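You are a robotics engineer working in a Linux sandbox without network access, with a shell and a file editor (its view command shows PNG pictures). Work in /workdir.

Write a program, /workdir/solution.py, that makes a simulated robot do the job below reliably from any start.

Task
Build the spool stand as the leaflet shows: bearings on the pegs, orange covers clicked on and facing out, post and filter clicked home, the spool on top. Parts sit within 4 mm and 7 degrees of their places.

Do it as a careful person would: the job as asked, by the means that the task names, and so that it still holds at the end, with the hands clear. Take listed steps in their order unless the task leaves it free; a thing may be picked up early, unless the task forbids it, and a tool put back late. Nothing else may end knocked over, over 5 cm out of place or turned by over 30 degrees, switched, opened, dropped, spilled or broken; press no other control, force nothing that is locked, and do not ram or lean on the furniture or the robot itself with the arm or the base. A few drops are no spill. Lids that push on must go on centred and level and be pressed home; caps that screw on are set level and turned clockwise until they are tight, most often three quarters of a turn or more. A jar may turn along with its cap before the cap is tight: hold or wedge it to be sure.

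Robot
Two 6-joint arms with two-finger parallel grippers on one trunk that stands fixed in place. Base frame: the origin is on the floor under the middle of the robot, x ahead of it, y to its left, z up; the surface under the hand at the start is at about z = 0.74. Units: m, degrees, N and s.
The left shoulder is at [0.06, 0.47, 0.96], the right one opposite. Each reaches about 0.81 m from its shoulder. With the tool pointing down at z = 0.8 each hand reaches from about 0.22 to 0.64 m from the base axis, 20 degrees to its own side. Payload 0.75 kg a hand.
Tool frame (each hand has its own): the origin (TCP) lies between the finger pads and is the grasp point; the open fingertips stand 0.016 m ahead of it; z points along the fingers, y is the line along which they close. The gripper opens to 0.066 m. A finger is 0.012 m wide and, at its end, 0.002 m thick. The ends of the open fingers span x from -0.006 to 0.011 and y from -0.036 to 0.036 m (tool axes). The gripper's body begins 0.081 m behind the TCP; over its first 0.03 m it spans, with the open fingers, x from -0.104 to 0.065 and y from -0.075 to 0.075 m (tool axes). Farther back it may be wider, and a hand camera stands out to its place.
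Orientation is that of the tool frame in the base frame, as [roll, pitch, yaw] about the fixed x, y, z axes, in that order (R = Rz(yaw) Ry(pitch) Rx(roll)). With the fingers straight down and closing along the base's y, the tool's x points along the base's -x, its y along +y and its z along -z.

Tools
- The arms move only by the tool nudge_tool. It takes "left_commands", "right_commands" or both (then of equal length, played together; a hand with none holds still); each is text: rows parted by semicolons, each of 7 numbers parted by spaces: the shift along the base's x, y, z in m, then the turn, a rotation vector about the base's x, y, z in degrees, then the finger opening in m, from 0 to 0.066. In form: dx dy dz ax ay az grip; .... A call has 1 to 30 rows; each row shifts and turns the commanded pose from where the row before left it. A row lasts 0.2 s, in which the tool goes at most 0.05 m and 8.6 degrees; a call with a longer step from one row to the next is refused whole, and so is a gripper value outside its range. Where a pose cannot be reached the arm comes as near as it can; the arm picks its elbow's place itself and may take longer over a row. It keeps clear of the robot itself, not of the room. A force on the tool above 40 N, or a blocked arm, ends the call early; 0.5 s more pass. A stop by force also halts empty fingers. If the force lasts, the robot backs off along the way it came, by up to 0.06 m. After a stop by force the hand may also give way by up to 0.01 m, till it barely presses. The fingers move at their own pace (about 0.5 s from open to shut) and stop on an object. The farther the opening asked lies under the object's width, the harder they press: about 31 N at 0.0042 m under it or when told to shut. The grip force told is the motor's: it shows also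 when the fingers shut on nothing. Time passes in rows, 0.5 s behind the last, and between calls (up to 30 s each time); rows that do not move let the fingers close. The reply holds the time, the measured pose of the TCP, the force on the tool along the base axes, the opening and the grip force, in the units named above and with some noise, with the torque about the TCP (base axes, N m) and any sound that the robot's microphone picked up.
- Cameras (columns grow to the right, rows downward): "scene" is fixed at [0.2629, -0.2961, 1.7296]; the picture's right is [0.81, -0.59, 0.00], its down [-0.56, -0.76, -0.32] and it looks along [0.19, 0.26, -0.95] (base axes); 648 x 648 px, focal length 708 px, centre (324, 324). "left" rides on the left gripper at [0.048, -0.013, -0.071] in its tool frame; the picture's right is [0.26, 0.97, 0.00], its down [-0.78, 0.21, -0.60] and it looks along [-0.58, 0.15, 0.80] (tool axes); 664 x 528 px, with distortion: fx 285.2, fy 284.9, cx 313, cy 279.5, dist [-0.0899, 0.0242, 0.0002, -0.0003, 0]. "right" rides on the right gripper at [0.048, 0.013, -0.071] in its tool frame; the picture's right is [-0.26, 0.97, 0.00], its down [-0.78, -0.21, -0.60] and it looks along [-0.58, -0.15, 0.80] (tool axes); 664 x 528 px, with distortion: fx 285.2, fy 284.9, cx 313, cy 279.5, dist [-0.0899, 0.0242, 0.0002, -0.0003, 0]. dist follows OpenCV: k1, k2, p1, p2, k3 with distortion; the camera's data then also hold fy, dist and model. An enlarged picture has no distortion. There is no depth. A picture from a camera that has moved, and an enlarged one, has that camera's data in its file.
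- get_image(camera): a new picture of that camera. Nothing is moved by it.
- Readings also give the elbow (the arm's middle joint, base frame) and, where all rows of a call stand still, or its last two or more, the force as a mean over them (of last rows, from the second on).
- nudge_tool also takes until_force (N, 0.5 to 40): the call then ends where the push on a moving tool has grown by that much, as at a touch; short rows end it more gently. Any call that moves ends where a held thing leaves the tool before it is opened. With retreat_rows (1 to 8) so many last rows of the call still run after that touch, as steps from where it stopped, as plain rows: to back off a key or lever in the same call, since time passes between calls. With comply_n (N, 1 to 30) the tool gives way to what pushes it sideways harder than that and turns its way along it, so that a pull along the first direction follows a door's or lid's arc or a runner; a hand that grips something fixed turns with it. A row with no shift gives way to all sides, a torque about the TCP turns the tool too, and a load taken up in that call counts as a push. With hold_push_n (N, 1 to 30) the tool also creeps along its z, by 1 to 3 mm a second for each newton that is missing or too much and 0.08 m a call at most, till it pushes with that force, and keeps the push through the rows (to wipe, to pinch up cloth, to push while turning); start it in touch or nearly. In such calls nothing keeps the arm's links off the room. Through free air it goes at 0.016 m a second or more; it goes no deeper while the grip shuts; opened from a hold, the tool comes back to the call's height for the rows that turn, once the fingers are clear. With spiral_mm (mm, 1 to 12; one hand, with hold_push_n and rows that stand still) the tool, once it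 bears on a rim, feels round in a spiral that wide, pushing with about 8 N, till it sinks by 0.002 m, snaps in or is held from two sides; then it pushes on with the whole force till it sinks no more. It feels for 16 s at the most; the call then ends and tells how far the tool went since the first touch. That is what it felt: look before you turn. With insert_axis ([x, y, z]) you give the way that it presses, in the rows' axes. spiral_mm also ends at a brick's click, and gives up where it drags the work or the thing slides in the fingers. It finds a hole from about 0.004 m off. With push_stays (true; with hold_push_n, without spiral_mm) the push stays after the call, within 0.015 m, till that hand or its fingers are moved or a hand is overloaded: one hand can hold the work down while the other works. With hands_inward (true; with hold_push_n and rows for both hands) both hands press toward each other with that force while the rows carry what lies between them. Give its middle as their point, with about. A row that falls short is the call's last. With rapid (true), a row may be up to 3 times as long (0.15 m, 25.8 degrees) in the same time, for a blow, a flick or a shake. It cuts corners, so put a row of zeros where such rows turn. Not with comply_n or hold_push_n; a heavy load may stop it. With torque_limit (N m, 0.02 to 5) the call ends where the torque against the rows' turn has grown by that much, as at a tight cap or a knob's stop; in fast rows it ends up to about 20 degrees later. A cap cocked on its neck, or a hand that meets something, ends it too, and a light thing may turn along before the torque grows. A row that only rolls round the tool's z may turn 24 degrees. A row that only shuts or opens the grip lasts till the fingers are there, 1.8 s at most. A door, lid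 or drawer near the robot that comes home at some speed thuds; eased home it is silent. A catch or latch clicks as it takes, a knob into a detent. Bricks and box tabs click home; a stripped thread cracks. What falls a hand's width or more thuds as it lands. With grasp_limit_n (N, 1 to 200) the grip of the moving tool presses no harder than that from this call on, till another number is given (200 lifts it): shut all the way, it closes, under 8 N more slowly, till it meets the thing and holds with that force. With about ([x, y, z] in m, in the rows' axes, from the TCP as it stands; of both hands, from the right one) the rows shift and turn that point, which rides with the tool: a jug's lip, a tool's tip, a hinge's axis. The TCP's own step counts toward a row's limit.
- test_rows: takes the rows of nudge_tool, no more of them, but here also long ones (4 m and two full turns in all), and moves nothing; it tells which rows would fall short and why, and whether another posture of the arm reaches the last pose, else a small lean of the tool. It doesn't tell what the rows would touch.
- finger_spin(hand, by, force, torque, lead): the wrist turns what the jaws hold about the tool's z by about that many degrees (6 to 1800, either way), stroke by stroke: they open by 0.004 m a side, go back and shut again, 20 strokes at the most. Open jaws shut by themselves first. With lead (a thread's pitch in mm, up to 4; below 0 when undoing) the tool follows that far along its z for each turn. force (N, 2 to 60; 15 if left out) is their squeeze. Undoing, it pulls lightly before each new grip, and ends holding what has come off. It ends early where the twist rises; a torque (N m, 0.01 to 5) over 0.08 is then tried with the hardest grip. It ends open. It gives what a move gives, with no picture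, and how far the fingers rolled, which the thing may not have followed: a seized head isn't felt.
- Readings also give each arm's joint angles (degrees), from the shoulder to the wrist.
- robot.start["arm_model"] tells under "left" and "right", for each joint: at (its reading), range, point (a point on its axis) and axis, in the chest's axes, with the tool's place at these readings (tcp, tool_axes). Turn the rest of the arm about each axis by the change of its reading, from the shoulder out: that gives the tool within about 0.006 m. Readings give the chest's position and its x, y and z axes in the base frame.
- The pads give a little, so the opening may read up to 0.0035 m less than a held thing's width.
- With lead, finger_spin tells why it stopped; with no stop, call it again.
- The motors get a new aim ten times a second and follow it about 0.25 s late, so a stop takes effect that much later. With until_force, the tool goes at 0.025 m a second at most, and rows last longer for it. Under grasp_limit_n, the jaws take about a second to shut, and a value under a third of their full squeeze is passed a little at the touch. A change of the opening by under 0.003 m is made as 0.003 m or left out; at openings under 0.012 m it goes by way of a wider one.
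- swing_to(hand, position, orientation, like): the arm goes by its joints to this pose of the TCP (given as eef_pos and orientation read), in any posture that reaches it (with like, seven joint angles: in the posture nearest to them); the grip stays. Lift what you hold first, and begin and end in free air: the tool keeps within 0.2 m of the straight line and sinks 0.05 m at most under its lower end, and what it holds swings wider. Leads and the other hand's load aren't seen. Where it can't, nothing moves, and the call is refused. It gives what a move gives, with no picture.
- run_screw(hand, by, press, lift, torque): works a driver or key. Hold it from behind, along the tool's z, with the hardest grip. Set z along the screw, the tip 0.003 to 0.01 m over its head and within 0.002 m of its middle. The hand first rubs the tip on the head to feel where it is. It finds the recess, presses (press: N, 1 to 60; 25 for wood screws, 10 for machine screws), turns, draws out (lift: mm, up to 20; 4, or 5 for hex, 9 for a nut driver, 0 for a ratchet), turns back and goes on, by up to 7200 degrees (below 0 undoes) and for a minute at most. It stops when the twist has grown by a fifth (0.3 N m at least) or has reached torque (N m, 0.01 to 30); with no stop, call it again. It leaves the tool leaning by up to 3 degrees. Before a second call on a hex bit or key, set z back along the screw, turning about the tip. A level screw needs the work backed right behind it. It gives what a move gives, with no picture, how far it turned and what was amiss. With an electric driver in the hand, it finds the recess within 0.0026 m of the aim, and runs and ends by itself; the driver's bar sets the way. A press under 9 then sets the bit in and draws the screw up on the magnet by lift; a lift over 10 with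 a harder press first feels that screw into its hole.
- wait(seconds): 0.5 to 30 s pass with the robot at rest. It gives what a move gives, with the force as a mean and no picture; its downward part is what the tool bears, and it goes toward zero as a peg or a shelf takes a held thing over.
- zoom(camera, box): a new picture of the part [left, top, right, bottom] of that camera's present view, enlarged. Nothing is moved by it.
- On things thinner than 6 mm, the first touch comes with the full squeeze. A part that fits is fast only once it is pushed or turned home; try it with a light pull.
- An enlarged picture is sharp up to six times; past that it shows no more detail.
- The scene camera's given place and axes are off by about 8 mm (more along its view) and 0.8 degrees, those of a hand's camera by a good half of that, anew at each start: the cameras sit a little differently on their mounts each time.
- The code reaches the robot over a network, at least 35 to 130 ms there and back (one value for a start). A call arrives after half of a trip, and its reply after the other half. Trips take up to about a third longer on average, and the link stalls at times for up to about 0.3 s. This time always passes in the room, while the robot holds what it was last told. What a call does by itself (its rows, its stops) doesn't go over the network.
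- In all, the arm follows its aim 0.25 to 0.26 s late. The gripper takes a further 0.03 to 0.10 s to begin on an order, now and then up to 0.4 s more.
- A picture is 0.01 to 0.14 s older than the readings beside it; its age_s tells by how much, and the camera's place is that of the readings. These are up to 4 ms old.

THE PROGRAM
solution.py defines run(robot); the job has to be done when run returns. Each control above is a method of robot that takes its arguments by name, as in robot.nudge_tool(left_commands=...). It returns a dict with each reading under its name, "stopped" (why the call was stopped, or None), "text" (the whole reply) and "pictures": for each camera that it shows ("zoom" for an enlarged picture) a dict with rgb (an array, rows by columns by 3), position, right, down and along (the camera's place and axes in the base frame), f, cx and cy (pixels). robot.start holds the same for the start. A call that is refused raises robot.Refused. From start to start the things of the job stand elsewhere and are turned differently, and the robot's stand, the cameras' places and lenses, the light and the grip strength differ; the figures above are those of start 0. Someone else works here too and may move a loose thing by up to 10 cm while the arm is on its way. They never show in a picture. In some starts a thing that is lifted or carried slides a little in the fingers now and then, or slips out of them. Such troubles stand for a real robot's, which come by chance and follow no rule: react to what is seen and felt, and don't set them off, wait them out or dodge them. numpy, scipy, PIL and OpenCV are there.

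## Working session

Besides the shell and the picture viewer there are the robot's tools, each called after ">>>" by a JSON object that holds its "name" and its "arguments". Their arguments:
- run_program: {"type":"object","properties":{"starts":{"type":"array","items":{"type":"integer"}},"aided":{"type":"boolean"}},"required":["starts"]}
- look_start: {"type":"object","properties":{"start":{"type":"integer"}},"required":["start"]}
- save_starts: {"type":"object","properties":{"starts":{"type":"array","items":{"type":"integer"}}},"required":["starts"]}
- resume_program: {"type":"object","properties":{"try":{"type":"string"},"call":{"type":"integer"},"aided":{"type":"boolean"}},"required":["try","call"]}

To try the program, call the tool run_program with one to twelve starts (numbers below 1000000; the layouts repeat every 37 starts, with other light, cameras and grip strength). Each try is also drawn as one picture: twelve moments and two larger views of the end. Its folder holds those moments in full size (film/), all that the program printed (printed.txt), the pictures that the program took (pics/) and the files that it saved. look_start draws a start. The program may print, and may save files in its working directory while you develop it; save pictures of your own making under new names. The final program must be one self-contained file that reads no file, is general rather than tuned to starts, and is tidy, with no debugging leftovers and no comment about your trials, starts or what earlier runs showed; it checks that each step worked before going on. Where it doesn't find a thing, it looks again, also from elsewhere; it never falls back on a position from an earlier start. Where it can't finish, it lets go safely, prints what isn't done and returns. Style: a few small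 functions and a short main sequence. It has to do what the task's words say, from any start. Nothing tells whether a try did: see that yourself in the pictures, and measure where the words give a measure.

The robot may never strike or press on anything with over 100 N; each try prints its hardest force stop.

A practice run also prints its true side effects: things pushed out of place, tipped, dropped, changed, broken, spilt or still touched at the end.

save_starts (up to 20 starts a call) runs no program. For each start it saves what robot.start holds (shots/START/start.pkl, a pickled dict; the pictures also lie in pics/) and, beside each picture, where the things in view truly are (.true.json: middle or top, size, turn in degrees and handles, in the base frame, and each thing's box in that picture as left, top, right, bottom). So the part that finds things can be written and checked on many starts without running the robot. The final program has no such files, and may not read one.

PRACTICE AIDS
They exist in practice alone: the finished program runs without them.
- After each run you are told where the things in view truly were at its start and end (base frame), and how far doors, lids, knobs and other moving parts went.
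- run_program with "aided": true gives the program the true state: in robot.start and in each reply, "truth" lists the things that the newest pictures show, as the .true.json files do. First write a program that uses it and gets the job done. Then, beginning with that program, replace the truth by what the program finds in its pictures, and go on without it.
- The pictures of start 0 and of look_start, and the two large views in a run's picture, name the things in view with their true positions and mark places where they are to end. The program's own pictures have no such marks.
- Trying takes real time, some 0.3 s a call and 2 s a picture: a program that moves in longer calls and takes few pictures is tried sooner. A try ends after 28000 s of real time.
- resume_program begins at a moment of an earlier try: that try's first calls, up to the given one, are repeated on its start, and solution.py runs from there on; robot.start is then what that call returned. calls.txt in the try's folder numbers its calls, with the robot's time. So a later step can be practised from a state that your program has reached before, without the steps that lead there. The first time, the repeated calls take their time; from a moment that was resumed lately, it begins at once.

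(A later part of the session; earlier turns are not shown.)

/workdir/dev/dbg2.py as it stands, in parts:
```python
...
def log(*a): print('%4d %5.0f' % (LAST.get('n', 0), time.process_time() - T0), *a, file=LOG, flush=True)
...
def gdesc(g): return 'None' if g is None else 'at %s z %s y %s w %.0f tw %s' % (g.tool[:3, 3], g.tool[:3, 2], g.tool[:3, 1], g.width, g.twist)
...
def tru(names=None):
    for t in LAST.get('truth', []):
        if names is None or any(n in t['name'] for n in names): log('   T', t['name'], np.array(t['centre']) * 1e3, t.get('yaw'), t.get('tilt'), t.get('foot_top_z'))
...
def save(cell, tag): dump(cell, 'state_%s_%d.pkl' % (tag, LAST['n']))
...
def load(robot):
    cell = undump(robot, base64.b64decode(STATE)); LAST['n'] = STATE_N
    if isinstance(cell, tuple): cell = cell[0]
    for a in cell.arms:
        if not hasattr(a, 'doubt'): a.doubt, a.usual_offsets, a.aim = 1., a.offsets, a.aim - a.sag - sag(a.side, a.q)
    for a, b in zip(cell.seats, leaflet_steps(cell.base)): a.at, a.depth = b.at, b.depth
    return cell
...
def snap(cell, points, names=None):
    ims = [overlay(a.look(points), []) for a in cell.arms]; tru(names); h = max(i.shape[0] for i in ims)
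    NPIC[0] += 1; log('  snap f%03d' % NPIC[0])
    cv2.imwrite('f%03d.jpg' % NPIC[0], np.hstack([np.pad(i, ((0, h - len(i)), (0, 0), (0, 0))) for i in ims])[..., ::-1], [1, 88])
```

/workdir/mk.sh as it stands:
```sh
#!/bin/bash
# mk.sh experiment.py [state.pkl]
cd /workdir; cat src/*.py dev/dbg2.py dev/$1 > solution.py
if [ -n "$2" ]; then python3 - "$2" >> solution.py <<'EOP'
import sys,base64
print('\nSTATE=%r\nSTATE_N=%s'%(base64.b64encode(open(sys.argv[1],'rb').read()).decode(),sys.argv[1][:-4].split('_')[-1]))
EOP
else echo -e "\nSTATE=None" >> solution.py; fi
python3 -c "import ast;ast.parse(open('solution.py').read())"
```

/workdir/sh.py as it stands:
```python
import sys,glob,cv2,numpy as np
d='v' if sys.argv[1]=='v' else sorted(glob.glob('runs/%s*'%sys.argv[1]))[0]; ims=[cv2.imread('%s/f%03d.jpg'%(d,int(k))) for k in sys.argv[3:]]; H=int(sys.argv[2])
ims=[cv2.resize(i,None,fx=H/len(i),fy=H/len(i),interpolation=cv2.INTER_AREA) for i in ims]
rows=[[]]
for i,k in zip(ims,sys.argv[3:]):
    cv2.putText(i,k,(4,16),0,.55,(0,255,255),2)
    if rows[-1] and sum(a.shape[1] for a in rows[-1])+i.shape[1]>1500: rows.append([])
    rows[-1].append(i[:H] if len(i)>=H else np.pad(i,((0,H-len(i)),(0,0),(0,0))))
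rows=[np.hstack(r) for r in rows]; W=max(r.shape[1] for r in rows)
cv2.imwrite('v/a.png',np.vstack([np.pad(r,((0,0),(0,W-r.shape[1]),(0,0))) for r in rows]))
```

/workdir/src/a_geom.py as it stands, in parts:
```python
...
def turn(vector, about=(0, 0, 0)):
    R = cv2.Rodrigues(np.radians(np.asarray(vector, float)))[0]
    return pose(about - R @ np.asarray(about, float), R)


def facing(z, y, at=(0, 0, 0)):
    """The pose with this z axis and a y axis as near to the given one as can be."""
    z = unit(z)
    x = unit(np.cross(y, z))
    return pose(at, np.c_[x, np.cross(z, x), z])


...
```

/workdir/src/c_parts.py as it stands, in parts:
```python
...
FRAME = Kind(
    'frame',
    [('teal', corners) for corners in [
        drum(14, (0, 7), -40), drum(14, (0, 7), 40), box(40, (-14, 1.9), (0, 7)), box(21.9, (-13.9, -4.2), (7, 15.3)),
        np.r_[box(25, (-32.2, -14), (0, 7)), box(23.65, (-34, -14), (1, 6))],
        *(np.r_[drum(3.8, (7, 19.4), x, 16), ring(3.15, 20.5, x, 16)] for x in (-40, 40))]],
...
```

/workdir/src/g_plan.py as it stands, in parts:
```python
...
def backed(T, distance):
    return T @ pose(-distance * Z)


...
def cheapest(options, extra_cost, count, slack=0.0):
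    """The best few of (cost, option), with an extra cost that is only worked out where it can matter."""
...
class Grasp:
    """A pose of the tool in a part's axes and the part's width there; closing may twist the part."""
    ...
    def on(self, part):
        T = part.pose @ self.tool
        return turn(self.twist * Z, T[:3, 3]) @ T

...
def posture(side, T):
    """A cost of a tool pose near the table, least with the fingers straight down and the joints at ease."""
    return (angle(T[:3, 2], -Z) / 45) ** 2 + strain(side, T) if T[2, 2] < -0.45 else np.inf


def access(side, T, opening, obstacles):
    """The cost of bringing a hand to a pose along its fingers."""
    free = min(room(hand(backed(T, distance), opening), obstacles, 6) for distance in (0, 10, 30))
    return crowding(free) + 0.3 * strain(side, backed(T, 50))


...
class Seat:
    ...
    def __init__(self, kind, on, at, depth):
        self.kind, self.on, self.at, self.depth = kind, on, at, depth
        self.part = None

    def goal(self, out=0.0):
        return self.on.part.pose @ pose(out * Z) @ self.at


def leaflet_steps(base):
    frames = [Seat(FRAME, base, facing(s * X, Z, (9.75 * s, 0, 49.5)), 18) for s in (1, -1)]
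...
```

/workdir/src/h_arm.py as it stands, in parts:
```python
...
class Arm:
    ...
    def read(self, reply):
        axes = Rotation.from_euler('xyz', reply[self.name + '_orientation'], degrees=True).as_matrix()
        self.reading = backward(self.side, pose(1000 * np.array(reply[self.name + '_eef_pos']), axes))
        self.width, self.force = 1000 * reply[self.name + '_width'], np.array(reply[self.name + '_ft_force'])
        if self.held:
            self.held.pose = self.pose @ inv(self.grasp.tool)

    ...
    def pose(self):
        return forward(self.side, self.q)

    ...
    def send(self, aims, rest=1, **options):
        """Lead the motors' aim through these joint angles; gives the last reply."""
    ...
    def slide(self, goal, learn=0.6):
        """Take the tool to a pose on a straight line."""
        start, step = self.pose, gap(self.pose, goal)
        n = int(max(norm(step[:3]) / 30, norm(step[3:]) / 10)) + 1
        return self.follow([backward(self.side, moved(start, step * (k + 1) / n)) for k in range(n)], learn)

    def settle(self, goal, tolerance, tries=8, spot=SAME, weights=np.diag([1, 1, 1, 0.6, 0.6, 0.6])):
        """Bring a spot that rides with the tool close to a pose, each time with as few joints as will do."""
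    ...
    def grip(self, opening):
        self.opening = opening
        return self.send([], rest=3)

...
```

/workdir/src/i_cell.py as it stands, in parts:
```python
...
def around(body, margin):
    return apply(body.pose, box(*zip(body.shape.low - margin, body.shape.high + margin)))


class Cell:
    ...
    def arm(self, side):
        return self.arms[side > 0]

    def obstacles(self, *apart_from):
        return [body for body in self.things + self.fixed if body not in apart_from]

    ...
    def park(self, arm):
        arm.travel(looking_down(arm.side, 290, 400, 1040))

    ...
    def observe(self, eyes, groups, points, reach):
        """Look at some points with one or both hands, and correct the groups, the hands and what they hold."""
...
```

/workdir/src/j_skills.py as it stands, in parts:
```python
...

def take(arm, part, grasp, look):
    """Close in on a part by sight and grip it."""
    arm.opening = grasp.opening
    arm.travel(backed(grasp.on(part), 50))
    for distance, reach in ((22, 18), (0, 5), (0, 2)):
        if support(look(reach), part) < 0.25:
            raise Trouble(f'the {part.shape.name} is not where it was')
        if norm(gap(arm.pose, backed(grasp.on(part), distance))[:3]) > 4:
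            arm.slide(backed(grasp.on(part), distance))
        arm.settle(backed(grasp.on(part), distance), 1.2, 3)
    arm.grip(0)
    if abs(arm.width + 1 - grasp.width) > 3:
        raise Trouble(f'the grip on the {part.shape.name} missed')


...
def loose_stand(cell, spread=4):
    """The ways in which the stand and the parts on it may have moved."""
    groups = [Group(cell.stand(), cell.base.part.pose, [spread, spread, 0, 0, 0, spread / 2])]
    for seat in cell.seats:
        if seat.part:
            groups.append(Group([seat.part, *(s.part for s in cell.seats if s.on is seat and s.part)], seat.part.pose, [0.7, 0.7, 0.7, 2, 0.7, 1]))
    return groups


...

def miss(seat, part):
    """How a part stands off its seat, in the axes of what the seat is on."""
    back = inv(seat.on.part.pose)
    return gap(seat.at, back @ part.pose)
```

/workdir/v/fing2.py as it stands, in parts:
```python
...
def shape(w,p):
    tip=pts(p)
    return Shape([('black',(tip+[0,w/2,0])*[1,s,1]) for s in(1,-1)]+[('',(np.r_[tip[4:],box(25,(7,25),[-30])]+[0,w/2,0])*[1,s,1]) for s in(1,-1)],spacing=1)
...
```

>>> {"name": "resume_program", "arguments": {"try": "013_start11", "call": 165, "aided": true}}

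```text
start 11: the program ran to its end; ended at 507 s after 139 calls; force stops 0; side effects: none; picture: runs/017_start11/film.png
truly, at the start (base frame, m): stand base middle [0.383, -0.115, 0.756], turned 89.0 degrees; roller frame middle [0.536, 0.338, 0.75], turned 112.0 degrees; ball bearing middle [0.49, 0.225, 0.755], turned -90.0 degrees; ball bearing middle [0.49, 0.173, 0.755], turned -90.0 degrees; roller frame middle [0.552, 0.086, 0.75], turned 94.0 degrees; ball bearing middle [0.49, 0.121, 0.755], turned -90.0 degrees; ball bearing middle [0.49, 0.069, 0.755], turned -90.0 degrees; small spool middle [0.47, -0.326, 0.817], turned -1.0 degrees; frame cover middle [0.392, 0.089, 0.744], turned 51.0 degrees; frame cover middle [0.302, 0.197, 0.744], turned 150.0 degrees; guide post middle [0.301, -0.276, 0.78], turned -96.0 degrees; dust filter middle [0.399, -0.254, 0.751], turned -16.0 degrees; post holder middle [0.301, -0.276, 0.749], turned -96.0 degrees; bearing rack middle [0.49, 0.147, 0.748], turned -90.0 degrees; spool chock middle [0.47, -0.326, 0.75], turned -91.0 degrees
truly, at the end (base frame, m): stand base middle [0.387, -0.139, 0.756], turned 87.0 degrees; roller frame middle [0.364, -0.158, 0.779], turned -3.0 degrees; ball bearing middle [0.316, -0.088, 0.758], turned 147.0 degrees; ball bearing middle [0.49, 0.173, 0.755], turned -90.0 degrees; roller frame middle [0.365, -0.117, 0.779], turned 177.0 degrees; ball bearing middle [0.489, 0.121, 0.755], turned -91.0 degrees; ball bearing middle [0.406, -0.106, 0.788], turned -17.0 degrees; small spool middle [0.47, -0.326, 0.817], turned -1.0 degrees; frame cover middle [0.392, 0.089, 0.744], turned 51.0 degrees; frame cover middle [0.302, 0.197, 0.744], turned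 150.0 degrees; guide post middle [0.301, -0.276, 0.78], turned -96.0 degrees; dust filter middle [0.399, -0.254, 0.751], turned -16.0 degrees; post holder middle [0.301, -0.276, 0.749], turned -96.0 degrees; bearing rack middle [0.489, 0.147, 0.748], turned -90.0 degrees; spool chock middle [0.47, -0.326, 0.75], turned -91.0 degrees; red tape gun middle [0.414, 0.549, 0.769], turned 10.0 degrees
```

```bash
cd /workdir; grep -v "joints allow" runs/017_start11/log.txt | grep -v "T frame cover\|T ball bearing .4[89]\|T roller frame .3.. -1[34]\|rack\|slide\|settle.*True" | cut -c1-200
```

```text
 165     9 route bearing 7.0 -1 at [-6.8 -6.8 13.5] z [ 0.4  0.4 -0.9] y [ 0.7 -0.7  0. ] w 22 tw 0 => None
 166     9  travel right [ 290. -400. 1040.] miss [ 0.8 -0.9 -0.3 -0.1 -0.1  0.2] q [ 18. -24. 118.  -1.  83.  17.]
 167     9  travel left [493.1 102.6 813.6] miss [ 0.8  0.   0.9 -0.2 -0.1  0.4] q [ 33.  41.  81.  34.  42. 109.]
 168    10   fit f001  bea 0.87 bea[-1.  1.7 -0. -0.1 0. -1.9] L[ 2.2 -0.5 -1.3 0.7 -1.6 0.1]
 171    10   fit f002  bea 0.92 bea[-1.2 -1.3 -0. -0.3 0.1 1.3]
 176    10   fit f003  bea 0.87
 178    10  grip left 0 20.8 F [-3.5  2.2 -0.4]
 181    10   fit f004  bea 0.85 bea[ 0.4 0.1 -0.2 -0.  1.1 -0. ]
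 181    10   hold left at [-7.  -6.8 13. ] z [ 0.3  0.3 -0.9] y [ 0.7 -0.7 -0. ] w 22 tw 0
 181    17 route bearing 6.4 -1 at [-7.  -6.8 13. ] z [ 0.3  0.3 -0.9] y [ 0.7 -0.7 -0. ] w 22 tw 0 => None
 183    17  travel left [407.9 -59.1 843.4] miss [ 1.4 -0.1  3.4 -0.3 -0.2  0.3] q [  45.   47.   81.   92.   40. -118.]
 184    18   fit f005  bas 0.91 fra 0.77 fra 0.74 bea 0.86 bas[-0.5 0.9 -0. -0. -0. -0.1] fra[ 0.8 -1.5 -0.4 4.3 0.3 -0. ] bea[ 0.7 0. -0.9 0.1 -3.8 0.1]
 186    18  travel right [ 145.6 -157.6 1019.7] miss [ 1.4  1.1 -1.6 -0.3 -0.  -0.5] q [111.   9. 127. -76.  97. -47.]
 188    19   fit f006  bas 0.83 fra 0.89 fra 0.92 fra[ 0. -0.3 -0.8 -1.2 0.2 -0.1] fra[ 0.3 0.8 0.6 -4.8 -0.4 0.4] R[-0.1 8.5 1.3 1.2 -0.2 0.3]
 190    20   fit f007  bas 0.91 fra 0.89 fra 0.93 bea 0.84 fin 0.93 bas[ 0. -1.2 -0. -0. -0.  0.3] R[ 1.5 -0.2 -1.  0.2 0. -0.4]
 190    20 MISS [-1.1  1.1 18.3  0.4  0.1  0.5] tilt 91 91
 195    21   fit f008  bas 0.93 fra 0.89 fra 0.92 bea 0.82 fin 0.86
 195    21 MISS [ 0.2 -0.6 14.6 -0.4  0.5 -0.4] tilt 91 91
 195    21    T stand base [ 383. -115.  756.] 89.0 0 [0.74, 0.773]
 195    21    T roller frame [ 361. -134.  779.] -1.0 90 [0.755, 0.803]
 195    21    T roller frame [361. -95. 779.] 179.0 91 [0.755, 0.803]
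 195    21    T ball bearing [401. -78. 788.] -9.0 91 [0.776, 0.8]
 207    21  settle left False miss [ 0.4  1.8  0.6  0.5 -0.4  0.3] F [-3.2  2.3  0.9]
 209    22   fit f009  bas 0.93 fra 0.90 fra 0.93 bea 0.82 fin 0.93
 209    22 MISS [-0.5  0.8 14.2 -0.7  0.2 -0.3] tilt 90 91
 209    22    T stand base [ 383. -115.  756.] 89.0 0 [0.74, 0.773]
 209    22    T roller frame [ 361. -134.  779.] -1.0 90 [0.755, 0.803]
 209    22    T roller frame [361. -95. 779.] 179.0 91 [0.755, 0.803]
 209    22    T ball bearing [402. -79. 789.] -8.0 91 [0.777, 0.802]
 212    23   fit f010  bas 0.91 fra 0.86 fra 0.91 bea 0.77 fin 0.91 fra[-0.4 0.1 -1.5 -3.5 -0.1 0.7]
 212    23 MISS [-0.7 -0.9 10.4  3.6  0.5 -0.7] tilt 91 88
 212    23    T stand base [ 383. -115.  756.] 89.0 0 [0.74, 0.773]
 212    23    T roller frame [ 361. -134.  779.] -1.0 90 [0.755, 0.803]
 212    23    T roller frame [361. -95. 780.] 179.0 88 [0.755, 0.805]
 212    23    T ball bearing [402. -84. 789.] -16.0 92 [0.776, 0.801]
 215    24   fit f011  bas 0.92 fra 0.83 fra 0.90 bea 0.77 fin 0.94 bas[-1.9 -1.8 -0. -0. -0. -1.1] fra[-0.7 0.5 -0.8 -1.7 -0.  1.5] bea[ 0.1 0.1 0.  0.2 -1.1 0.2]
 215    24 MISS [-0.6 -0.8 10.2  3.1  1.2 -1.3] tilt 89 86
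 215    24    T stand base [ 385. -118.  756.] 88.0 0 [0.74, 0.773]
 215    24    T roller frame [ 362. -137.  779.] -2.0 90 [0.755, 0.803]
 215    24    T roller frame [364. -98. 780.] 178.0 86 [0.754, 0.807]
 215    24    T ball bearing [405. -88. 789.] 2.0 89 [0.777, 0.801]
 218    26   fit f012  bas 0.94 fra 0.82 fra 0.89 bea 0.79 fin 0.88 bas[-3.5 -3.1 -0. -0. -0. -2.2] fra[-0.5 0.5 -0.2 -0.5 0.1 1. ] R[ 1.1 0.2 -0.5 0.1 -0.1 0. ]
 218    26 MISS [-0.4 -0.7 10.3  1.1  2.4 -0.7] tilt 86 85
 218    26    T stand base [ 388. -123.  756.] 86.0 0 [0.74, 0.773]
 218    26    T roller frame [ 364. -141.  779.] -4.0 90 [0.755, 0.803]
 218    26    T roller frame [ 368. -102.  781.] 176.0 86 [0.753, 0.809]
 218    26    T ball bearing [409. -94. 789.] 28.0 87 [0.777, 0.801]
 221    27   fit f013  bas 0.55 fra 0.47 fra 0.86 bea 0.78 fin 0.94 bas[-5.8 -2.2 0. -0. -0. -1.8] fra[-0.5 0.5 2. -2.8 1.2 1.3] fra[ 0.  0.2 0.3 -0.1 -0.8 -0.3]
 221    27 MISS [-1.7 -1.4  6.6  3.   1.1 -0.8] tilt 85 82
 221    27    T stand base [ 390. -131.  756.] 83.0 0 [0.74, 0.773]
 221    27    T roller frame [ 365. -147.  779.] -7.0 90 [0.755, 0.803]
 221    27    T roller frame [ 371. -109.  781.] 173.0 86 [0.753, 0.81]
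 221    27    T ball bearing [ 413. -103.  789.] 37.0 86 [0.777, 0.801]
 223    27  grip left 28 27.8 F [ 3.6 -4.5 -1.8]
 225    27    T stand base [ 390. -131.  756.] 83.0 0 [0.74, 0.773]
 225    27    T roller frame [ 365. -147.  779.] -7.0 90 [0.755, 0.803]
 225    27    T roller frame [ 371. -107.  779.] 173.0 93 [0.754, 0.803]
 225    27    T ball bearing [ 412. -100.  788.] -22.0 92 [0.775, 0.801]
 225    36 route bearing 6.5 -1 at [-2.5  2.5 14. ] z [ 0. -0. -1.] y [-0.7 -0.7  0. ] w 22 tw 0 => at [10.9 10.9 -4.4] z [-0.7 -0.7  0.3] y [ 0.7 -0.7  0. ] w 22 tw 0
 227    37  travel right [ 290. -400. 1040.] miss [-2.2 -0.4  1.8 -0.3  0.1 -0.3] q [ 18. -25. 118.  -1.  84.  18.]
 228    37  travel left [501.4 223.6 821.7] miss [-0.2  1.7 -2.3 -0.   0.2 -0.2] q [29. 40. 77.  0. 64.  2.]
 229    37   fit f014  bea 0.89 bea[-1.9 0.7 -0. -0. -0.1 -0. ] L[-1.4 0.1 -0.  0.2 0.7 -0. ]
 232    37   fit f015  bea 0.91
 234    37   fit f016  bea 0.86
 235    37  grip left 0 20.7 F [ 4.6 -2.5  6.4]
 238    38   fit f017  bea 0.92
 238    38   hold left at [-2.3  2.4 14.4] z [-0.  0. -1.] y [-0.7 -0.7  0. ] w 22 tw 0
 238    42 route bearing 5.8 -1 at [-2.3  2.4 14.4] z [-0.  0. -1.] y [-0.7 -0.7  0. ] w 22 tw 0 => at [10.9 10.9 -4.4] z [-0.7 -0.7  0.3] y [ 0.7 -0.7  0. ] w 22 tw 0
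 239    43  travel left [401.7  42.1 889.6] miss [ 0.8 -0.2  1.2 -0.2 -0.1  0. ] q [ 38.  29.  99.  74.  40. -17.]
 241    43  travel right [398.8 -21.9 922.2] miss [ 0.5 -0.9  2.8  0.2 -0.3 -0.3] q [ 41.  26.  95.  67.  40. -97.]
 243    43   fit f018  bea 0.75 bea[-0.1 0.1 0.3 0.1 1.6 -0. ] R[ 0.7 1.1 -0.4 -0. -0.8 0.6] L[-1.2 0.1 -0.7 1. -0.7 -0. ]
 248    44   fit f019  bea 0.93
 252    44  settle right False miss [ 0.9 -1.   0.7 -0.7  0.  -0. ] F [-5.4 -6.  -0.4]
 254    44   fit f020  bea 0.95 fin 0.80 fin 0.90 bea[ 0.  0.1 0.1 -0.2 -1.1 -0. ]
 257    44  settle right False miss [ 0.4 -0.5  0.8 -1.7  0.1  0.2] F [-4.9 -6.1 -0.6]
 258    44  grip right 0 20.6 F [ 0.5 -0.4  0.6]
 259    44  grip left 34 33.7 F [11.  -7.9 -5.5]
 261    45  travel left [ 290.  400. 1040.] miss [-2.  -1.  -2.2  0.   0.3  0.1] q [ 18. -24. 118.  -1.  83.  18.]
 262    45   fit f021  bea 0.96 bea[ 0.3 -0.1 1.1 0. -2.1 0. ]
 262    45   hold right at [11.7 11.6 -4. ] z [-0.7 -0.7  0.2] y [ 0.7 -0.7 -0. ] w 22 tw 0
 262    45 route bearing 2.1 1 at [11.7 11.6 -4. ] z [-0.7 -0.7  0.2] y [ 0.7 -0.7 -0. ] w 22 tw 0 => None
 265    45  travel right [341.5 -80.6 859.4] miss [ 1.1  0.9 -2.5  0.2 -0.1 -0. ] q [ 54.  36.  76.   1.  75. 148.]
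 266    46   fit f022  bas 0.78 fra 0.83 fra 0.85 bea 0.71 bea 0.79 bas[-0. -0.6 0. -0.  0. -1.1] fra[ 1.3 -0.6 1.4 7.9 -1.1 -1.9] fra[-0.3 0.4 -0.1 1.4 0.8 -0.8] bea[ 0.2 -1.4 2.2 -0.4 0.1 0. ]
 267    47  travel left [339.1 231.4 963.2] miss [ 0.  -0.4 -0.3  0.2  0.1 -0.1] q [ 10.  20. 142. 111.  92.  16.]
 269    47   fit f023  bas 0.70 fra 0.70 fra 0.60 bea 0.81 fra[ 0.6 -0.4 0.5 1.9 -0.2 -1.8] bea[ 0.5 1.1 -0.7 -2.  0.2 0. ] L[ 0.8 -1.9 -2.  0.2 -0.1 -0.5]
 271    48   fit f024  bas 0.59 fra 0.85 fra 0.80 bea 0.92 bea 0.92 fin 0.75 bea[-0.  0.1 0.1 -1.  0.1 -0. ]
 271    48 MISS [ 0.5  3.7 15.6 -1.6 -0.4  1.6] tilt 91 92
 274    49   fit f025  bas 0.59 fra 0.86 fra 0.80 bea 0.93 bea 0.92 fin 0.80
 274    49 MISS [ 0.1  0.7 14.7 -0.1  0.1  0.2] tilt 92 92
 274    49    T stand base [ 390. -131.  756.] 83.0 0 [0.74, 0.773]
 274    49    T roller frame [ 365. -147.  779.] -7.0 90 [0.755, 0.803]
 274    49    T ball bearing [333. -85. 789.] 167.0 87 [0.774, 0.804]
 274    49    T roller frame [ 371. -107.  779.] 173.0 93 [0.754, 0.803]
 274    49    T ball bearing [ 412. -100.  788.] -22.0 92 [0.775, 0.801]
 286    49  settle right False miss [-0.7 -0.2  1.  -0.4  0.4  0.2] F [-3.2 -4.4 -0.6]
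 288    50   fit f026  bas 0.61 fra 0.85 fra 0.82 bea 0.93 bea 0.90 fin 0.79
 288    50 MISS [ 0.4  1.  12.2  0.4  0.1  0.4] tilt 93 92
 288    50    T stand base [ 390. -131.  756.] 83.0 0 [0.74, 0.773]
 288    50    T roller frame [ 365. -147.  779.] -7.0 90 [0.755, 0.803]
 288    50    T ball bearing [333. -87. 789.] 166.0 87 [0.775, 0.804]
 288    50    T roller frame [ 371. -107.  779.] 173.0 93 [0.754, 0.803]
 288    50    T ball bearing [ 412. -100.  788.] -22.0 92 [0.775, 0.801]
 291    51   fit f027  bas 0.61 fra 0.84 fra 0.80 bea 0.93 bea 0.88 fin 0.83 fra[ 0.2 0. -1.4 -3.5 0.1 0. ]
 291    51 MISS [ 1.3 -3.6 10.7  3.5 -0.2 -0.1] tilt 92 89
 291    51    T stand base [ 390. -131.  756.] 83.0 0 [0.74, 0.773]
 291    51    T roller frame [ 365. -147.  779.] -7.0 90 [0.755, 0.803]
 291    51    T ball bearing [331. -90. 786.] 166.0 87 [0.771, 0.801]
 291    51    T roller frame [ 370. -108.  779.] 173.0 88 [0.755, 0.803]
 291    51    T ball bearing [ 412. -101.  789.] 5.0 88 [0.777, 0.802]
 294    52   fit f028  bas 0.60 fra 0.81 fra 0.85 bea 0.91 bea 0.86 fin 0.77 bas[-1.6 0.5 -0. -0.  0.  0.8] fra[ 0.1 0. -1. -2.2 -0.1 0.1]
 294    52 MISS [ 2.5 -2.1 11.2  1.8 -0.3  0. ] tilt 89 87
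 294    52    T stand base [ 389. -132.  756.] 84.0 0 [0.74, 0.773]
 294    52    T roller frame [ 365. -149.  779.] -6.0 90 [0.755, 0.803]
 294    52    T ball bearing [328. -93. 789.] 175.0 91 [0.774, 0.803]
 294    52    T roller frame [ 369. -111.  780.] 174.0 86 [0.755, 0.804]
 294    52    T ball bearing [ 410. -103.  790.] 18.0 86 [0.777, 0.803]
 297    53   fit f029  bas 0.58 fra 0.81 fra 0.78 bea 0.93 bea 0.87 fin 0.73 bas[-3.7 1.3 0. -0. -0.  1.7]
 297    53 MISS [ 2.9 -0.2 11.3 -0.  -1.1  0.2] tilt 86 86
 297    53    T stand base [ 388. -135.  756.] 85.0 0 [0.74, 0.773]
 297    53    T roller frame [ 364. -153.  779.] -5.0 90 [0.755, 0.803]
 297    53    T ball bearing [325. -98. 790.] -179.0 93 [0.776, 0.805]
 297    53    T roller frame [ 367. -114.  780.] 176.0 86 [0.755, 0.804]
 297    53    T ball bearing [ 408. -106.  790.] 20.0 86 [0.777, 0.803]
 300    54   fit f030  bas 0.59 fra 0.76 fra 0.77 bea 0.92 bea 0.88 fin 0.73 bas[-4.3 0.7 -0. -0. -0.  2. ]
 300    54 MISS [ 3.2  0.1 11.3 -0.6 -1.1 -0. ] tilt 86 86
 300    54    T stand base [ 387. -139.  756.] 87.0 0 [0.74, 0.773]
 300    54    T roller frame [ 364. -157.  779.] -3.0 90 [0.755, 0.803]
 300    54    T ball bearing [ 323. -104.  791.] -177.0 93 [0.776, 0.806]
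 300    54    T roller frame [ 365. -119.  780.] 178.0 86 [0.755, 0.804]
 300    54    T ball bearing [ 406. -109.  790.] 22.0 86 [0.777, 0.803]
 302    54  grip right 28 27.6 F [-2.  -4.4 -0.9]
 304    54    T stand base [ 387. -139.  756.] 87.0 0 [0.74, 0.773]
 304    54    T roller frame [ 364. -158.  779.] -3.0 90 [0.755, 0.803]
 304    54    T ball bearing [316. -88. 758.] 147.0 0 [0.755, 0.762]
 304    54    T roller frame [ 365. -117.  779.] 177.0 93 [0.754, 0.803]
 304    54    T ball bearing [ 406. -106.  788.] -17.0 93 [0.775, 0.801]
```

```bash
cd /workdir; python3 sh.py 017 520 9 12 26 27; ls runs/017_start11/film
```

```text
00_270s.png
01_288s.png
02_316s.png
03_334s.png
04_351s.png
05_371s.png
06_391s.png
07_416s.png
08_438s.png
09_461s.png
10_486s.png
11_507s.png
```

View /workdir/v/a.png

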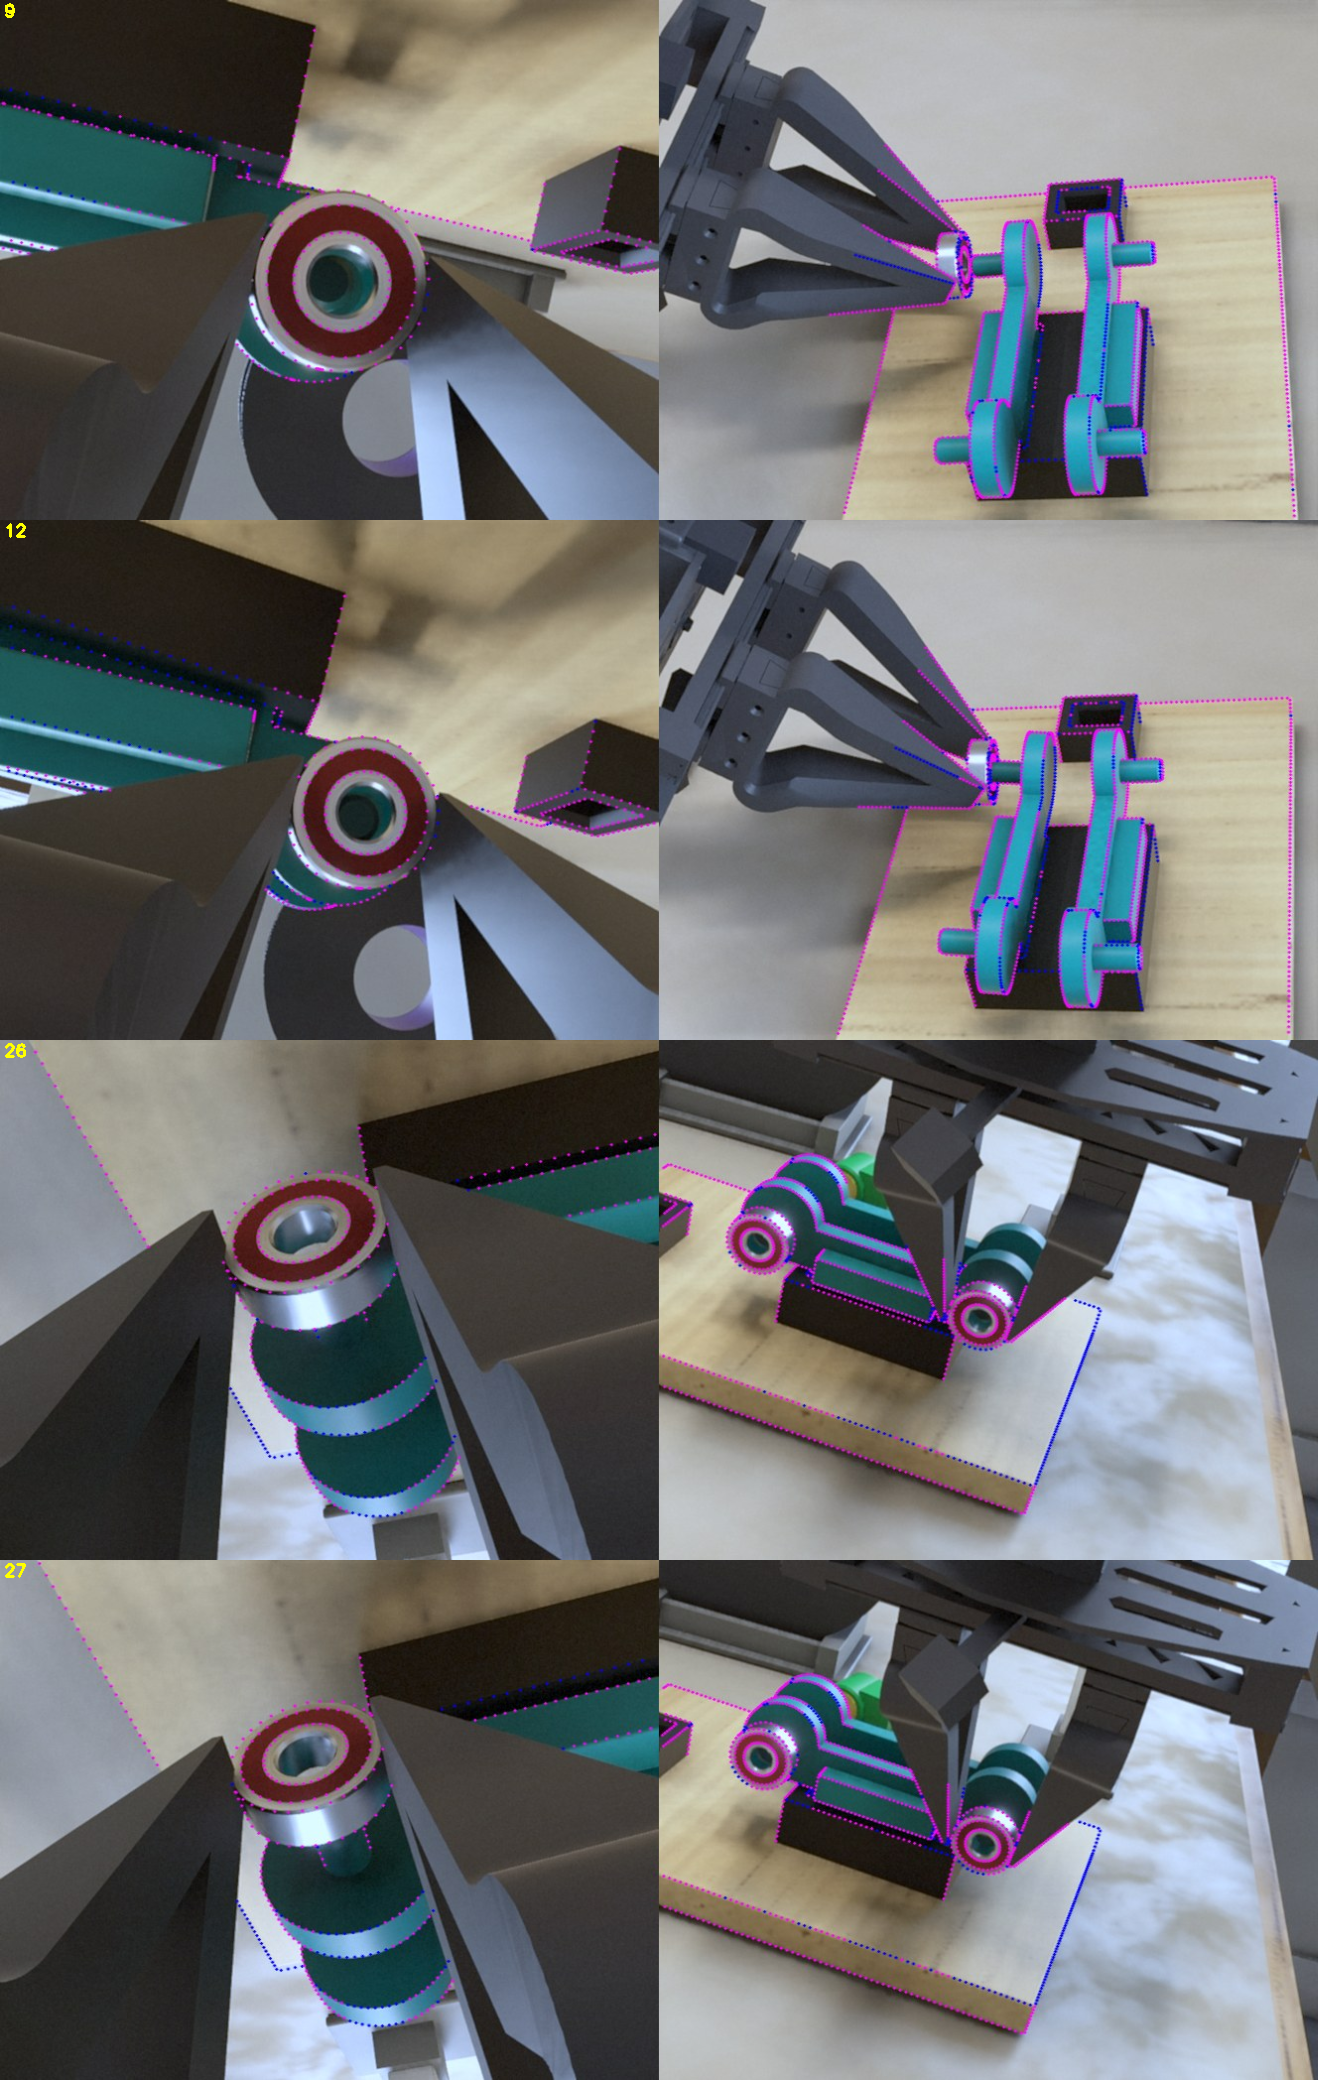

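```bash
cd /workdir; python3 - <<'E'
def sub(p,*pairs):
    s=open(p).read()
    for a,b in pairs:
        assert a in s,(p,a); s=s.replace(a,b)
    open(p,'w').write(s)
sub('src/j_skills.py',('''def take(arm, part, grasp, look):
    """Close in on a part by sight and grip it."""''','''def close_in(arm, part, grasp, look):
    """Bring the open fingers round a part by sight."""'''),('''    arm.grip(0)
    if abs(''','''

def take(arm, part, grasp, look):
    close_in(arm, part, grasp, look)
    arm.grip(0)
    if abs('''),
('''seat.part.pose, [0.7, 0.7, 0.7, 2, 0.7, 1]))''','''seat.part.pose, seat.play))'''),
('''def miss(seat''','''def squeezes(seat, x, height, thickness):
    """The best (cost, side, grasp) in which to pinch a frame together with what is on its peg at x."""
    frame = seat.on.part
    tools = [pose((x, 0, thickness / 2)) @ turn(swing * Z) @ facing(-Y, sign * Z) @ pose([-3.6, 0, -16 - height])
             for swing in range(-90, 91, 15) for sign in (1, -1)]
    return [(posture(side, frame.pose @ tool), (side, Grasp(tool, thickness))) for side in (1, -1) for tool in tools]


def miss(seat'''))
sub('src/g_plan.py',('''        self.part = None
''','''        self.part = None

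    @property
    def play(self):
        """How far a part may shift and turn in this seat."""
        return [0.7, 0.7, 1, 2.5, 0.7, 1] if self.kind is FRAME else [0.2, 0.2, 3, 1, 1, 1]
'''))
E
cat > dev/e4.py <<'E'
def experiment(robot):
    cell = load(robot); seat = cell.seats[2]; frame = seat.on.part
    seat.part.pose = seat.goal(10)
    (cost, (side, grasp)), = cheapest(squeezes(seat, -40, 6, 26), lambda o: access(o[0], o[1].on(frame), o[1].opening, cell.obstacles()), 1)
    log(cost, side, gdesc(grasp)); arm = cell.arm(side)
    cell.park(arm.other)
    look = lambda reach: cell.observe([arm], loose_stand(cell), around(seat.part, 25 + reach), reach)
    close_in(arm, frame, grasp, look); save(cell, 'sq'); log('MISS', miss(seat, seat.part))
    for n in (2, 4, 6, 9, 12, 16, 22, 200):
        arm.opening = 0; r = arm.send([], rest=6, grasp_limit_n=n); log(n, arm.width, r[arm.name + '_gripper_force'], arm.force)
        snap(cell, around(seat.part, 25), ['ball', 'base', 'roller'])
    arm.grip(30); look(4); log('MISS', miss(seat, seat.part)); tru(['ball', 'base', 'roller'])
    arm.slide(backed(arm.pose, 50)); save(cell, 'end')
E
./mk.sh e4.py runs/017_start11/state_done2_225.pkl
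```

```text
(no output)
```

>>> {"name": "resume_program", "arguments": {"try": "017_start11", "call": 225, "aided": true}}

```text
start 11: the program ran to its end; ended at 421 s after 36 calls; force stops 0; side effects: none; picture: runs/018_start11/film.png
truly, at the start (base frame, m): stand base middle [0.383, -0.115, 0.756], turned 89.0 degrees; roller frame middle [0.536, 0.338, 0.75], turned 112.0 degrees; ball bearing middle [0.49, 0.225, 0.755], turned -90.0 degrees; ball bearing middle [0.49, 0.173, 0.755], turned -90.0 degrees; roller frame middle [0.552, 0.086, 0.75], turned 94.0 degrees; ball bearing middle [0.49, 0.121, 0.755], turned -90.0 degrees; ball bearing middle [0.49, 0.069, 0.755], turned -90.0 degrees; small spool middle [0.47, -0.326, 0.817], turned -1.0 degrees; frame cover middle [0.392, 0.089, 0.744], turned 51.0 degrees; frame cover middle [0.302, 0.197, 0.744], turned 150.0 degrees; guide post middle [0.301, -0.276, 0.78], turned -96.0 degrees; dust filter middle [0.399, -0.254, 0.751], turned -16.0 degrees; post holder middle [0.301, -0.276, 0.749], turned -96.0 degrees; bearing rack middle [0.49, 0.147, 0.748], turned -90.0 degrees; spool chock middle [0.47, -0.326, 0.75], turned -91.0 degrees
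truly, at the end (base frame, m): stand base middle [0.39, -0.131, 0.756], turned 83.0 degrees; roller frame middle [0.366, -0.147, 0.779], turned -7.0 degrees; ball bearing middle [0.49, 0.225, 0.755], turned -90.0 degrees; ball bearing middle [0.49, 0.173, 0.755], turned -90.0 degrees; roller frame middle [0.37, -0.107, 0.779], turned 173.0 degrees; ball bearing middle [0.489, 0.121, 0.755], turned -91.0 degrees; ball bearing middle [0.411, -0.103, 0.789], turned 31.0 degrees; small spool middle [0.47, -0.326, 0.817], turned -1.0 degrees; frame cover middle [0.392, 0.089, 0.744], turned 51.0 degrees; frame cover middle [0.302, 0.197, 0.744], turned 150.0 degrees; guide post middle [0.301, -0.276, 0.78], turned -96.0 degrees; dust filter middle [0.399, -0.254, 0.751], turned -16.0 degrees; post holder middle [0.301, -0.276, 0.749], turned -96.0 degrees; spool chock middle [0.47, -0.326, 0.75], turned -91.0 degrees; bearing rack middle [0.489, 0.147, 0.748], turned -90.0 degrees; leaflet middle [0.759, -0.11, 0.873], turned -108.0 degrees
```

```bash
cd /workdir; grep -v "joints allow" runs/018_start11/log.txt | grep -v "T frame cover\|T ball bearing .4[89]\|T roller frame .3.. -1[345]\|rack\|slide\|settle.*True" | cut -c1-200
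```

```text
 225     0 0.4291692982727683 1 at [-43.6  22.   13. ] z [ 0. -1.  0.] y [0. 0. 1.] w 26 tw 0
 226     0  travel left [ 290.  400. 1040.] miss [-1.9  0.5 -4.5 -0.3  0.  -0.2] q [ 17. -25. 119.  -1.  83.  17.]
 228     0  travel right [ 425.6 -117.8  860.6] miss [-1.7 -1.3  1.6 -0.3 -0.2 -0.6] q [41. 34. 78.  8. 65. 43.]
 229     1   fit f001  bas 0.97 fra 0.97 fra 0.72 bea 0.72 bas[-0.8 0. -0. -0. -0. -0.8] fra[ 1. -0.1 0.9 9.2 -1. -0.4] fra[-0.5 1. -0.5 1.5 0.8 -0.8] R[-0.  1.3 -0.1 -0.3 0.7 -0.5]
 232     1   fit f002  bas 0.91 fra 0.74 fra 0.87 bea 0.79 fra[ 0.2 0.  0.1 2.2 -0.8 -0.9]
 234     2   fit f003  bas 0.87 fra 0.74 fra 0.87 bea 0.84 fra[-0.1 -0.5 -0.2 1.1 -0.1 -0.9]
 234     2 MISS [ 0.  -0.  10.4  0.2  0.2  0.1]
 235     2 2 25.9 3.0 [-0.7 -1.   3.8]
 237     2    T stand base [ 390. -131.  756.] 83.0 0 [0.74, 0.773]
 237     2    T roller frame [ 365. -147.  779.] -7.0 90 [0.755, 0.803]
 237     2    T roller frame [ 370. -107.  779.] 173.0 92 [0.754, 0.804]
 237     2    T ball bearing [ 412. -100.  788.] -11.0 90 [0.776, 0.801]
 237     2   snap f004
 238     2 4 25.9 2.9 [-1.5 -1.8  3.7]
 240     2    T stand base [ 390. -131.  756.] 83.0 0 [0.74, 0.773]
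 240     2    T roller frame [ 365. -147.  779.] -7.0 90 [0.755, 0.803]
 240     2    T roller frame [ 370. -107.  779.] 173.0 92 [0.754, 0.804]
 240     2    T ball bearing [ 412. -100.  788.] -10.0 90 [0.776, 0.801]
 240     2   snap f005
 241     2 6 24.1 7.2 [3.5 1.9 5.1]
 243     2    T stand base [ 390. -131.  756.] 83.0 0 [0.74, 0.773]
 243     2    T roller frame [ 365. -147.  779.] -7.0 90 [0.755, 0.803]
 243     2    T roller frame [ 371. -107.  779.] 173.0 93 [0.754, 0.805]
 243     2    T ball bearing [ 412. -101.  788.] 28.0 83 [0.775, 0.801]
 243     2   snap f006
 244     2 9 24.1 6.8 [2.8 2.5 5.1]
 246     2    T stand base [ 390. -131.  756.] 83.0 0 [0.74, 0.773]
 246     2    T roller frame [ 365. -147.  779.] -7.0 90 [0.755, 0.803]
 246     2    T roller frame [ 371. -107.  779.] 173.0 93 [0.754, 0.805]
 246     2    T ball bearing [ 412. -101.  788.] 28.0 83 [0.775, 0.801]
 246     2   snap f007
 247     2 12 23.2 10.6 [2.3 1.1 4.8]
 249     2    T stand base [ 390. -131.  756.] 83.0 0 [0.74, 0.773]
 249     2    T roller frame [ 365. -147.  779.] -7.0 90 [0.755, 0.803]
 249     2    T roller frame [ 371. -107.  779.] 173.0 93 [0.754, 0.805]
 249     2    T ball bearing [ 412. -101.  788.] 31.0 81 [0.775, 0.801]
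 249     2   snap f008
 250     2 16 22.599999999999998 14.4 [3.5 2.7 5.2]
 252     2    T stand base [ 390. -131.  756.] 83.0 0 [0.74, 0.773]
 252     2    T roller frame [ 365. -147.  779.] -7.0 90 [0.755, 0.803]
 252     2    T roller frame [ 371. -107.  779.] 173.0 93 [0.753, 0.805]
 252     2    T ball bearing [ 412. -102.  788.] 33.0 81 [0.775, 0.801]
 252     2   snap f009
 253     2 22 22.3 18.9 [-0.6 -3.2  4.1]
 255     2    T stand base [ 390. -131.  756.] 83.0 0 [0.74, 0.773]
 255     2    T roller frame [ 365. -147.  779.] -7.0 90 [0.755, 0.803]
 255     2    T roller frame [ 371. -107.  779.] 173.0 93 [0.753, 0.806]
 255     2    T ball bearing [ 412. -102.  788.] 36.0 80 [0.775, 0.801]
 255     2   snap f010
 256     2 200 21.2 29.3 [-1.1 -3.1  4. ]
 258     3    T stand base [ 390. -131.  756.] 83.0 0 [0.74, 0.773]
 258     3    T roller frame [ 366. -147.  779.] -7.0 90 [0.755, 0.803]
 258     3    T roller frame [ 371. -107.  780.] 173.0 93 [0.753, 0.806]
 258     3    T ball bearing [ 412. -103.  788.] 38.0 80 [0.775, 0.801]
 258     3   snap f011
 259     3  grip right 30 30.2 F [-2.4 -1.6  2.6]
 260     3   fit f012  bas 0.87 fra 0.62 fra 0.89 bea 0.33 bea[-0. -0.  1.5 0.  0.1 -0. ]
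 260     3 MISS [ 0.1  0.1 11.9  0.3  0.3  0.1]
 260     3    T stand base [ 390. -131.  756.] 83.0 0 [0.74, 0.773]
 260     3    T roller frame [ 366. -147.  779.] -7.0 90 [0.755, 0.803]
 260     3    T roller frame [ 370. -107.  779.] 173.0 93 [0.754, 0.803]
 260     3    T ball bearing [ 411. -103.  789.] 31.0 80 [0.775, 0.802]
```

```bash
cd /workdir; python3 - <<'E'
import cv2,numpy as np
ims=[cv2.imread('runs/018_start11/f%03d.jpg'%k) for k in (3,4,6,11,12)]
out=[]
for i,k in zip(ims,(3,4,6,11,12)):
    print(i.shape)
    if k in (4,6,11): i=i[:, -int(i.shape[0]*1.05):]
    out.append(cv2.resize(i,(400,400)))
cv2.imwrite('v/a.png',np.hstack(out[:4]))
E
```

```text
(524, 664, 3)
(524, 1328, 3)
(524, 1328, 3)
(524, 1328, 3)
(524, 664, 3)
```

View /workdir/v/a.png

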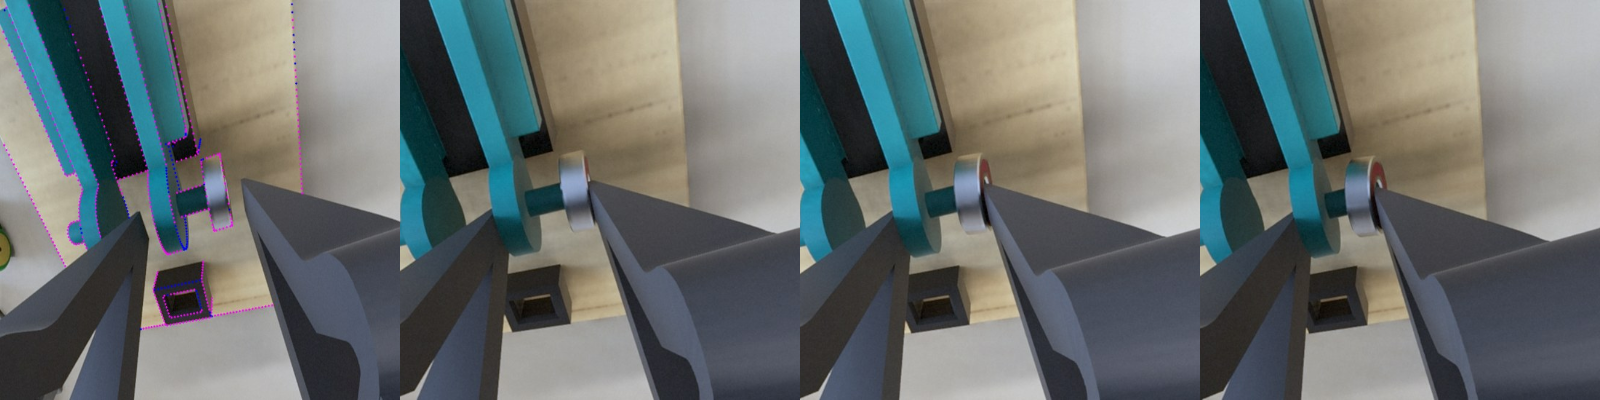

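```bash
cd /workdir; cat > dev/e4.py <<'E'
def experiment(robot):
    cell = load(robot); seat = cell.seats[2]; frame = seat.on.part; arm = cell.arm(1)
    look = lambda reach: cell.observe([arm], loose_stand(cell), around(seat.part, 25 + reach), reach)
    home = arm.pose
    arm.slide(backed(home, -9)); arm.settle(backed(home, -9), .8)
    for n in (2, 5, 8, 12, 16, 22, 200):
        arm.opening = 0; r = arm.send([], rest=6, grasp_limit_n=n); log(n, arm.width, r[arm.name + '_gripper_force'], arm.force)
        arm.look(around(seat.part, 25)); tru(['ball', 'roller'])
    arm.grip(30); seat.part.pose = seat.goal(4.5); look(4); log('MISS', miss(seat, seat.part)); tru(['ball', 'base', 'roller'])
    home = backed(home, -1); arm.slide(home); arm.settle(home, .8); save(cell, 'sq2')
    for n in (2, 5, 8, 12, 16, 22, 200):
        arm.opening = 0; r = arm.send([], rest=6, grasp_limit_n=n); log(n, arm.width, r[arm.name + '_gripper_force'], arm.force)
        arm.look(around(seat.part, 25)); tru(['ball', 'roller'])
    arm.grip(30); seat.part.pose = seat.goal(2); look(4); log('MISS', miss(seat, seat.part)); tru(['ball', 'base', 'roller'])
    arm.slide(backed(arm.pose, 50)); save(cell, 'end')
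E
./mk.sh e4.py runs/018_start11/state_sq_234.pkl
```

```text
(no output)
```

>>> {"name": "resume_program", "arguments": {"try": "018_start11", "call": 234, "aided": true}}

```text
start 11: the program ran to its end; ended at 451 s after 44 calls; force stops 0; side effects: none; picture: runs/019_start11/film.png
truly, at the start (base frame, m): stand base middle [0.383, -0.115, 0.756], turned 89.0 degrees; roller frame middle [0.536, 0.338, 0.75], turned 112.0 degrees; ball bearing middle [0.49, 0.225, 0.755], turned -90.0 degrees; ball bearing middle [0.49, 0.173, 0.755], turned -90.0 degrees; roller frame middle [0.552, 0.086, 0.75], turned 94.0 degrees; ball bearing middle [0.49, 0.121, 0.755], turned -90.0 degrees; ball bearing middle [0.49, 0.069, 0.755], turned -90.0 degrees; small spool middle [0.47, -0.326, 0.817], turned -1.0 degrees; frame cover middle [0.392, 0.089, 0.744], turned 51.0 degrees; frame cover middle [0.302, 0.197, 0.744], turned 150.0 degrees; guide post middle [0.301, -0.276, 0.78], turned -96.0 degrees; dust filter middle [0.399, -0.254, 0.751], turned -16.0 degrees; post holder middle [0.301, -0.276, 0.749], turned -96.0 degrees; bearing rack middle [0.49, 0.147, 0.748], turned -90.0 degrees; spool chock middle [0.47, -0.326, 0.75], turned -91.0 degrees
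truly, at the end (base frame, m): stand base middle [0.391, -0.129, 0.756], turned 83.0 degrees; roller frame middle [0.367, -0.146, 0.779], turned -7.0 degrees; ball bearing middle [0.49, 0.225, 0.755], turned -90.0 degrees; ball bearing middle [0.49, 0.173, 0.755], turned -90.0 degrees; roller frame middle [0.371, -0.106, 0.779], turned 173.0 degrees; ball bearing middle [0.489, 0.121, 0.755], turned -91.0 degrees; ball bearing middle [0.411, -0.105, 0.789], turned 8.0 degrees; small spool middle [0.47, -0.326, 0.817], turned -1.0 degrees; frame cover middle [0.392, 0.089, 0.744], turned 51.0 degrees; frame cover middle [0.302, 0.197, 0.744], turned 150.0 degrees; guide post middle [0.301, -0.276, 0.78], turned -96.0 degrees; dust filter middle [0.399, -0.254, 0.751], turned -16.0 degrees; post holder middle [0.301, -0.276, 0.749], turned -96.0 degrees; spool chock middle [0.47, -0.326, 0.75], turned -91.0 degrees; bearing rack middle [0.489, 0.147, 0.748], turned -90.0 degrees; leaflet middle [0.759, -0.11, 0.873], turned -108.0 degrees
```

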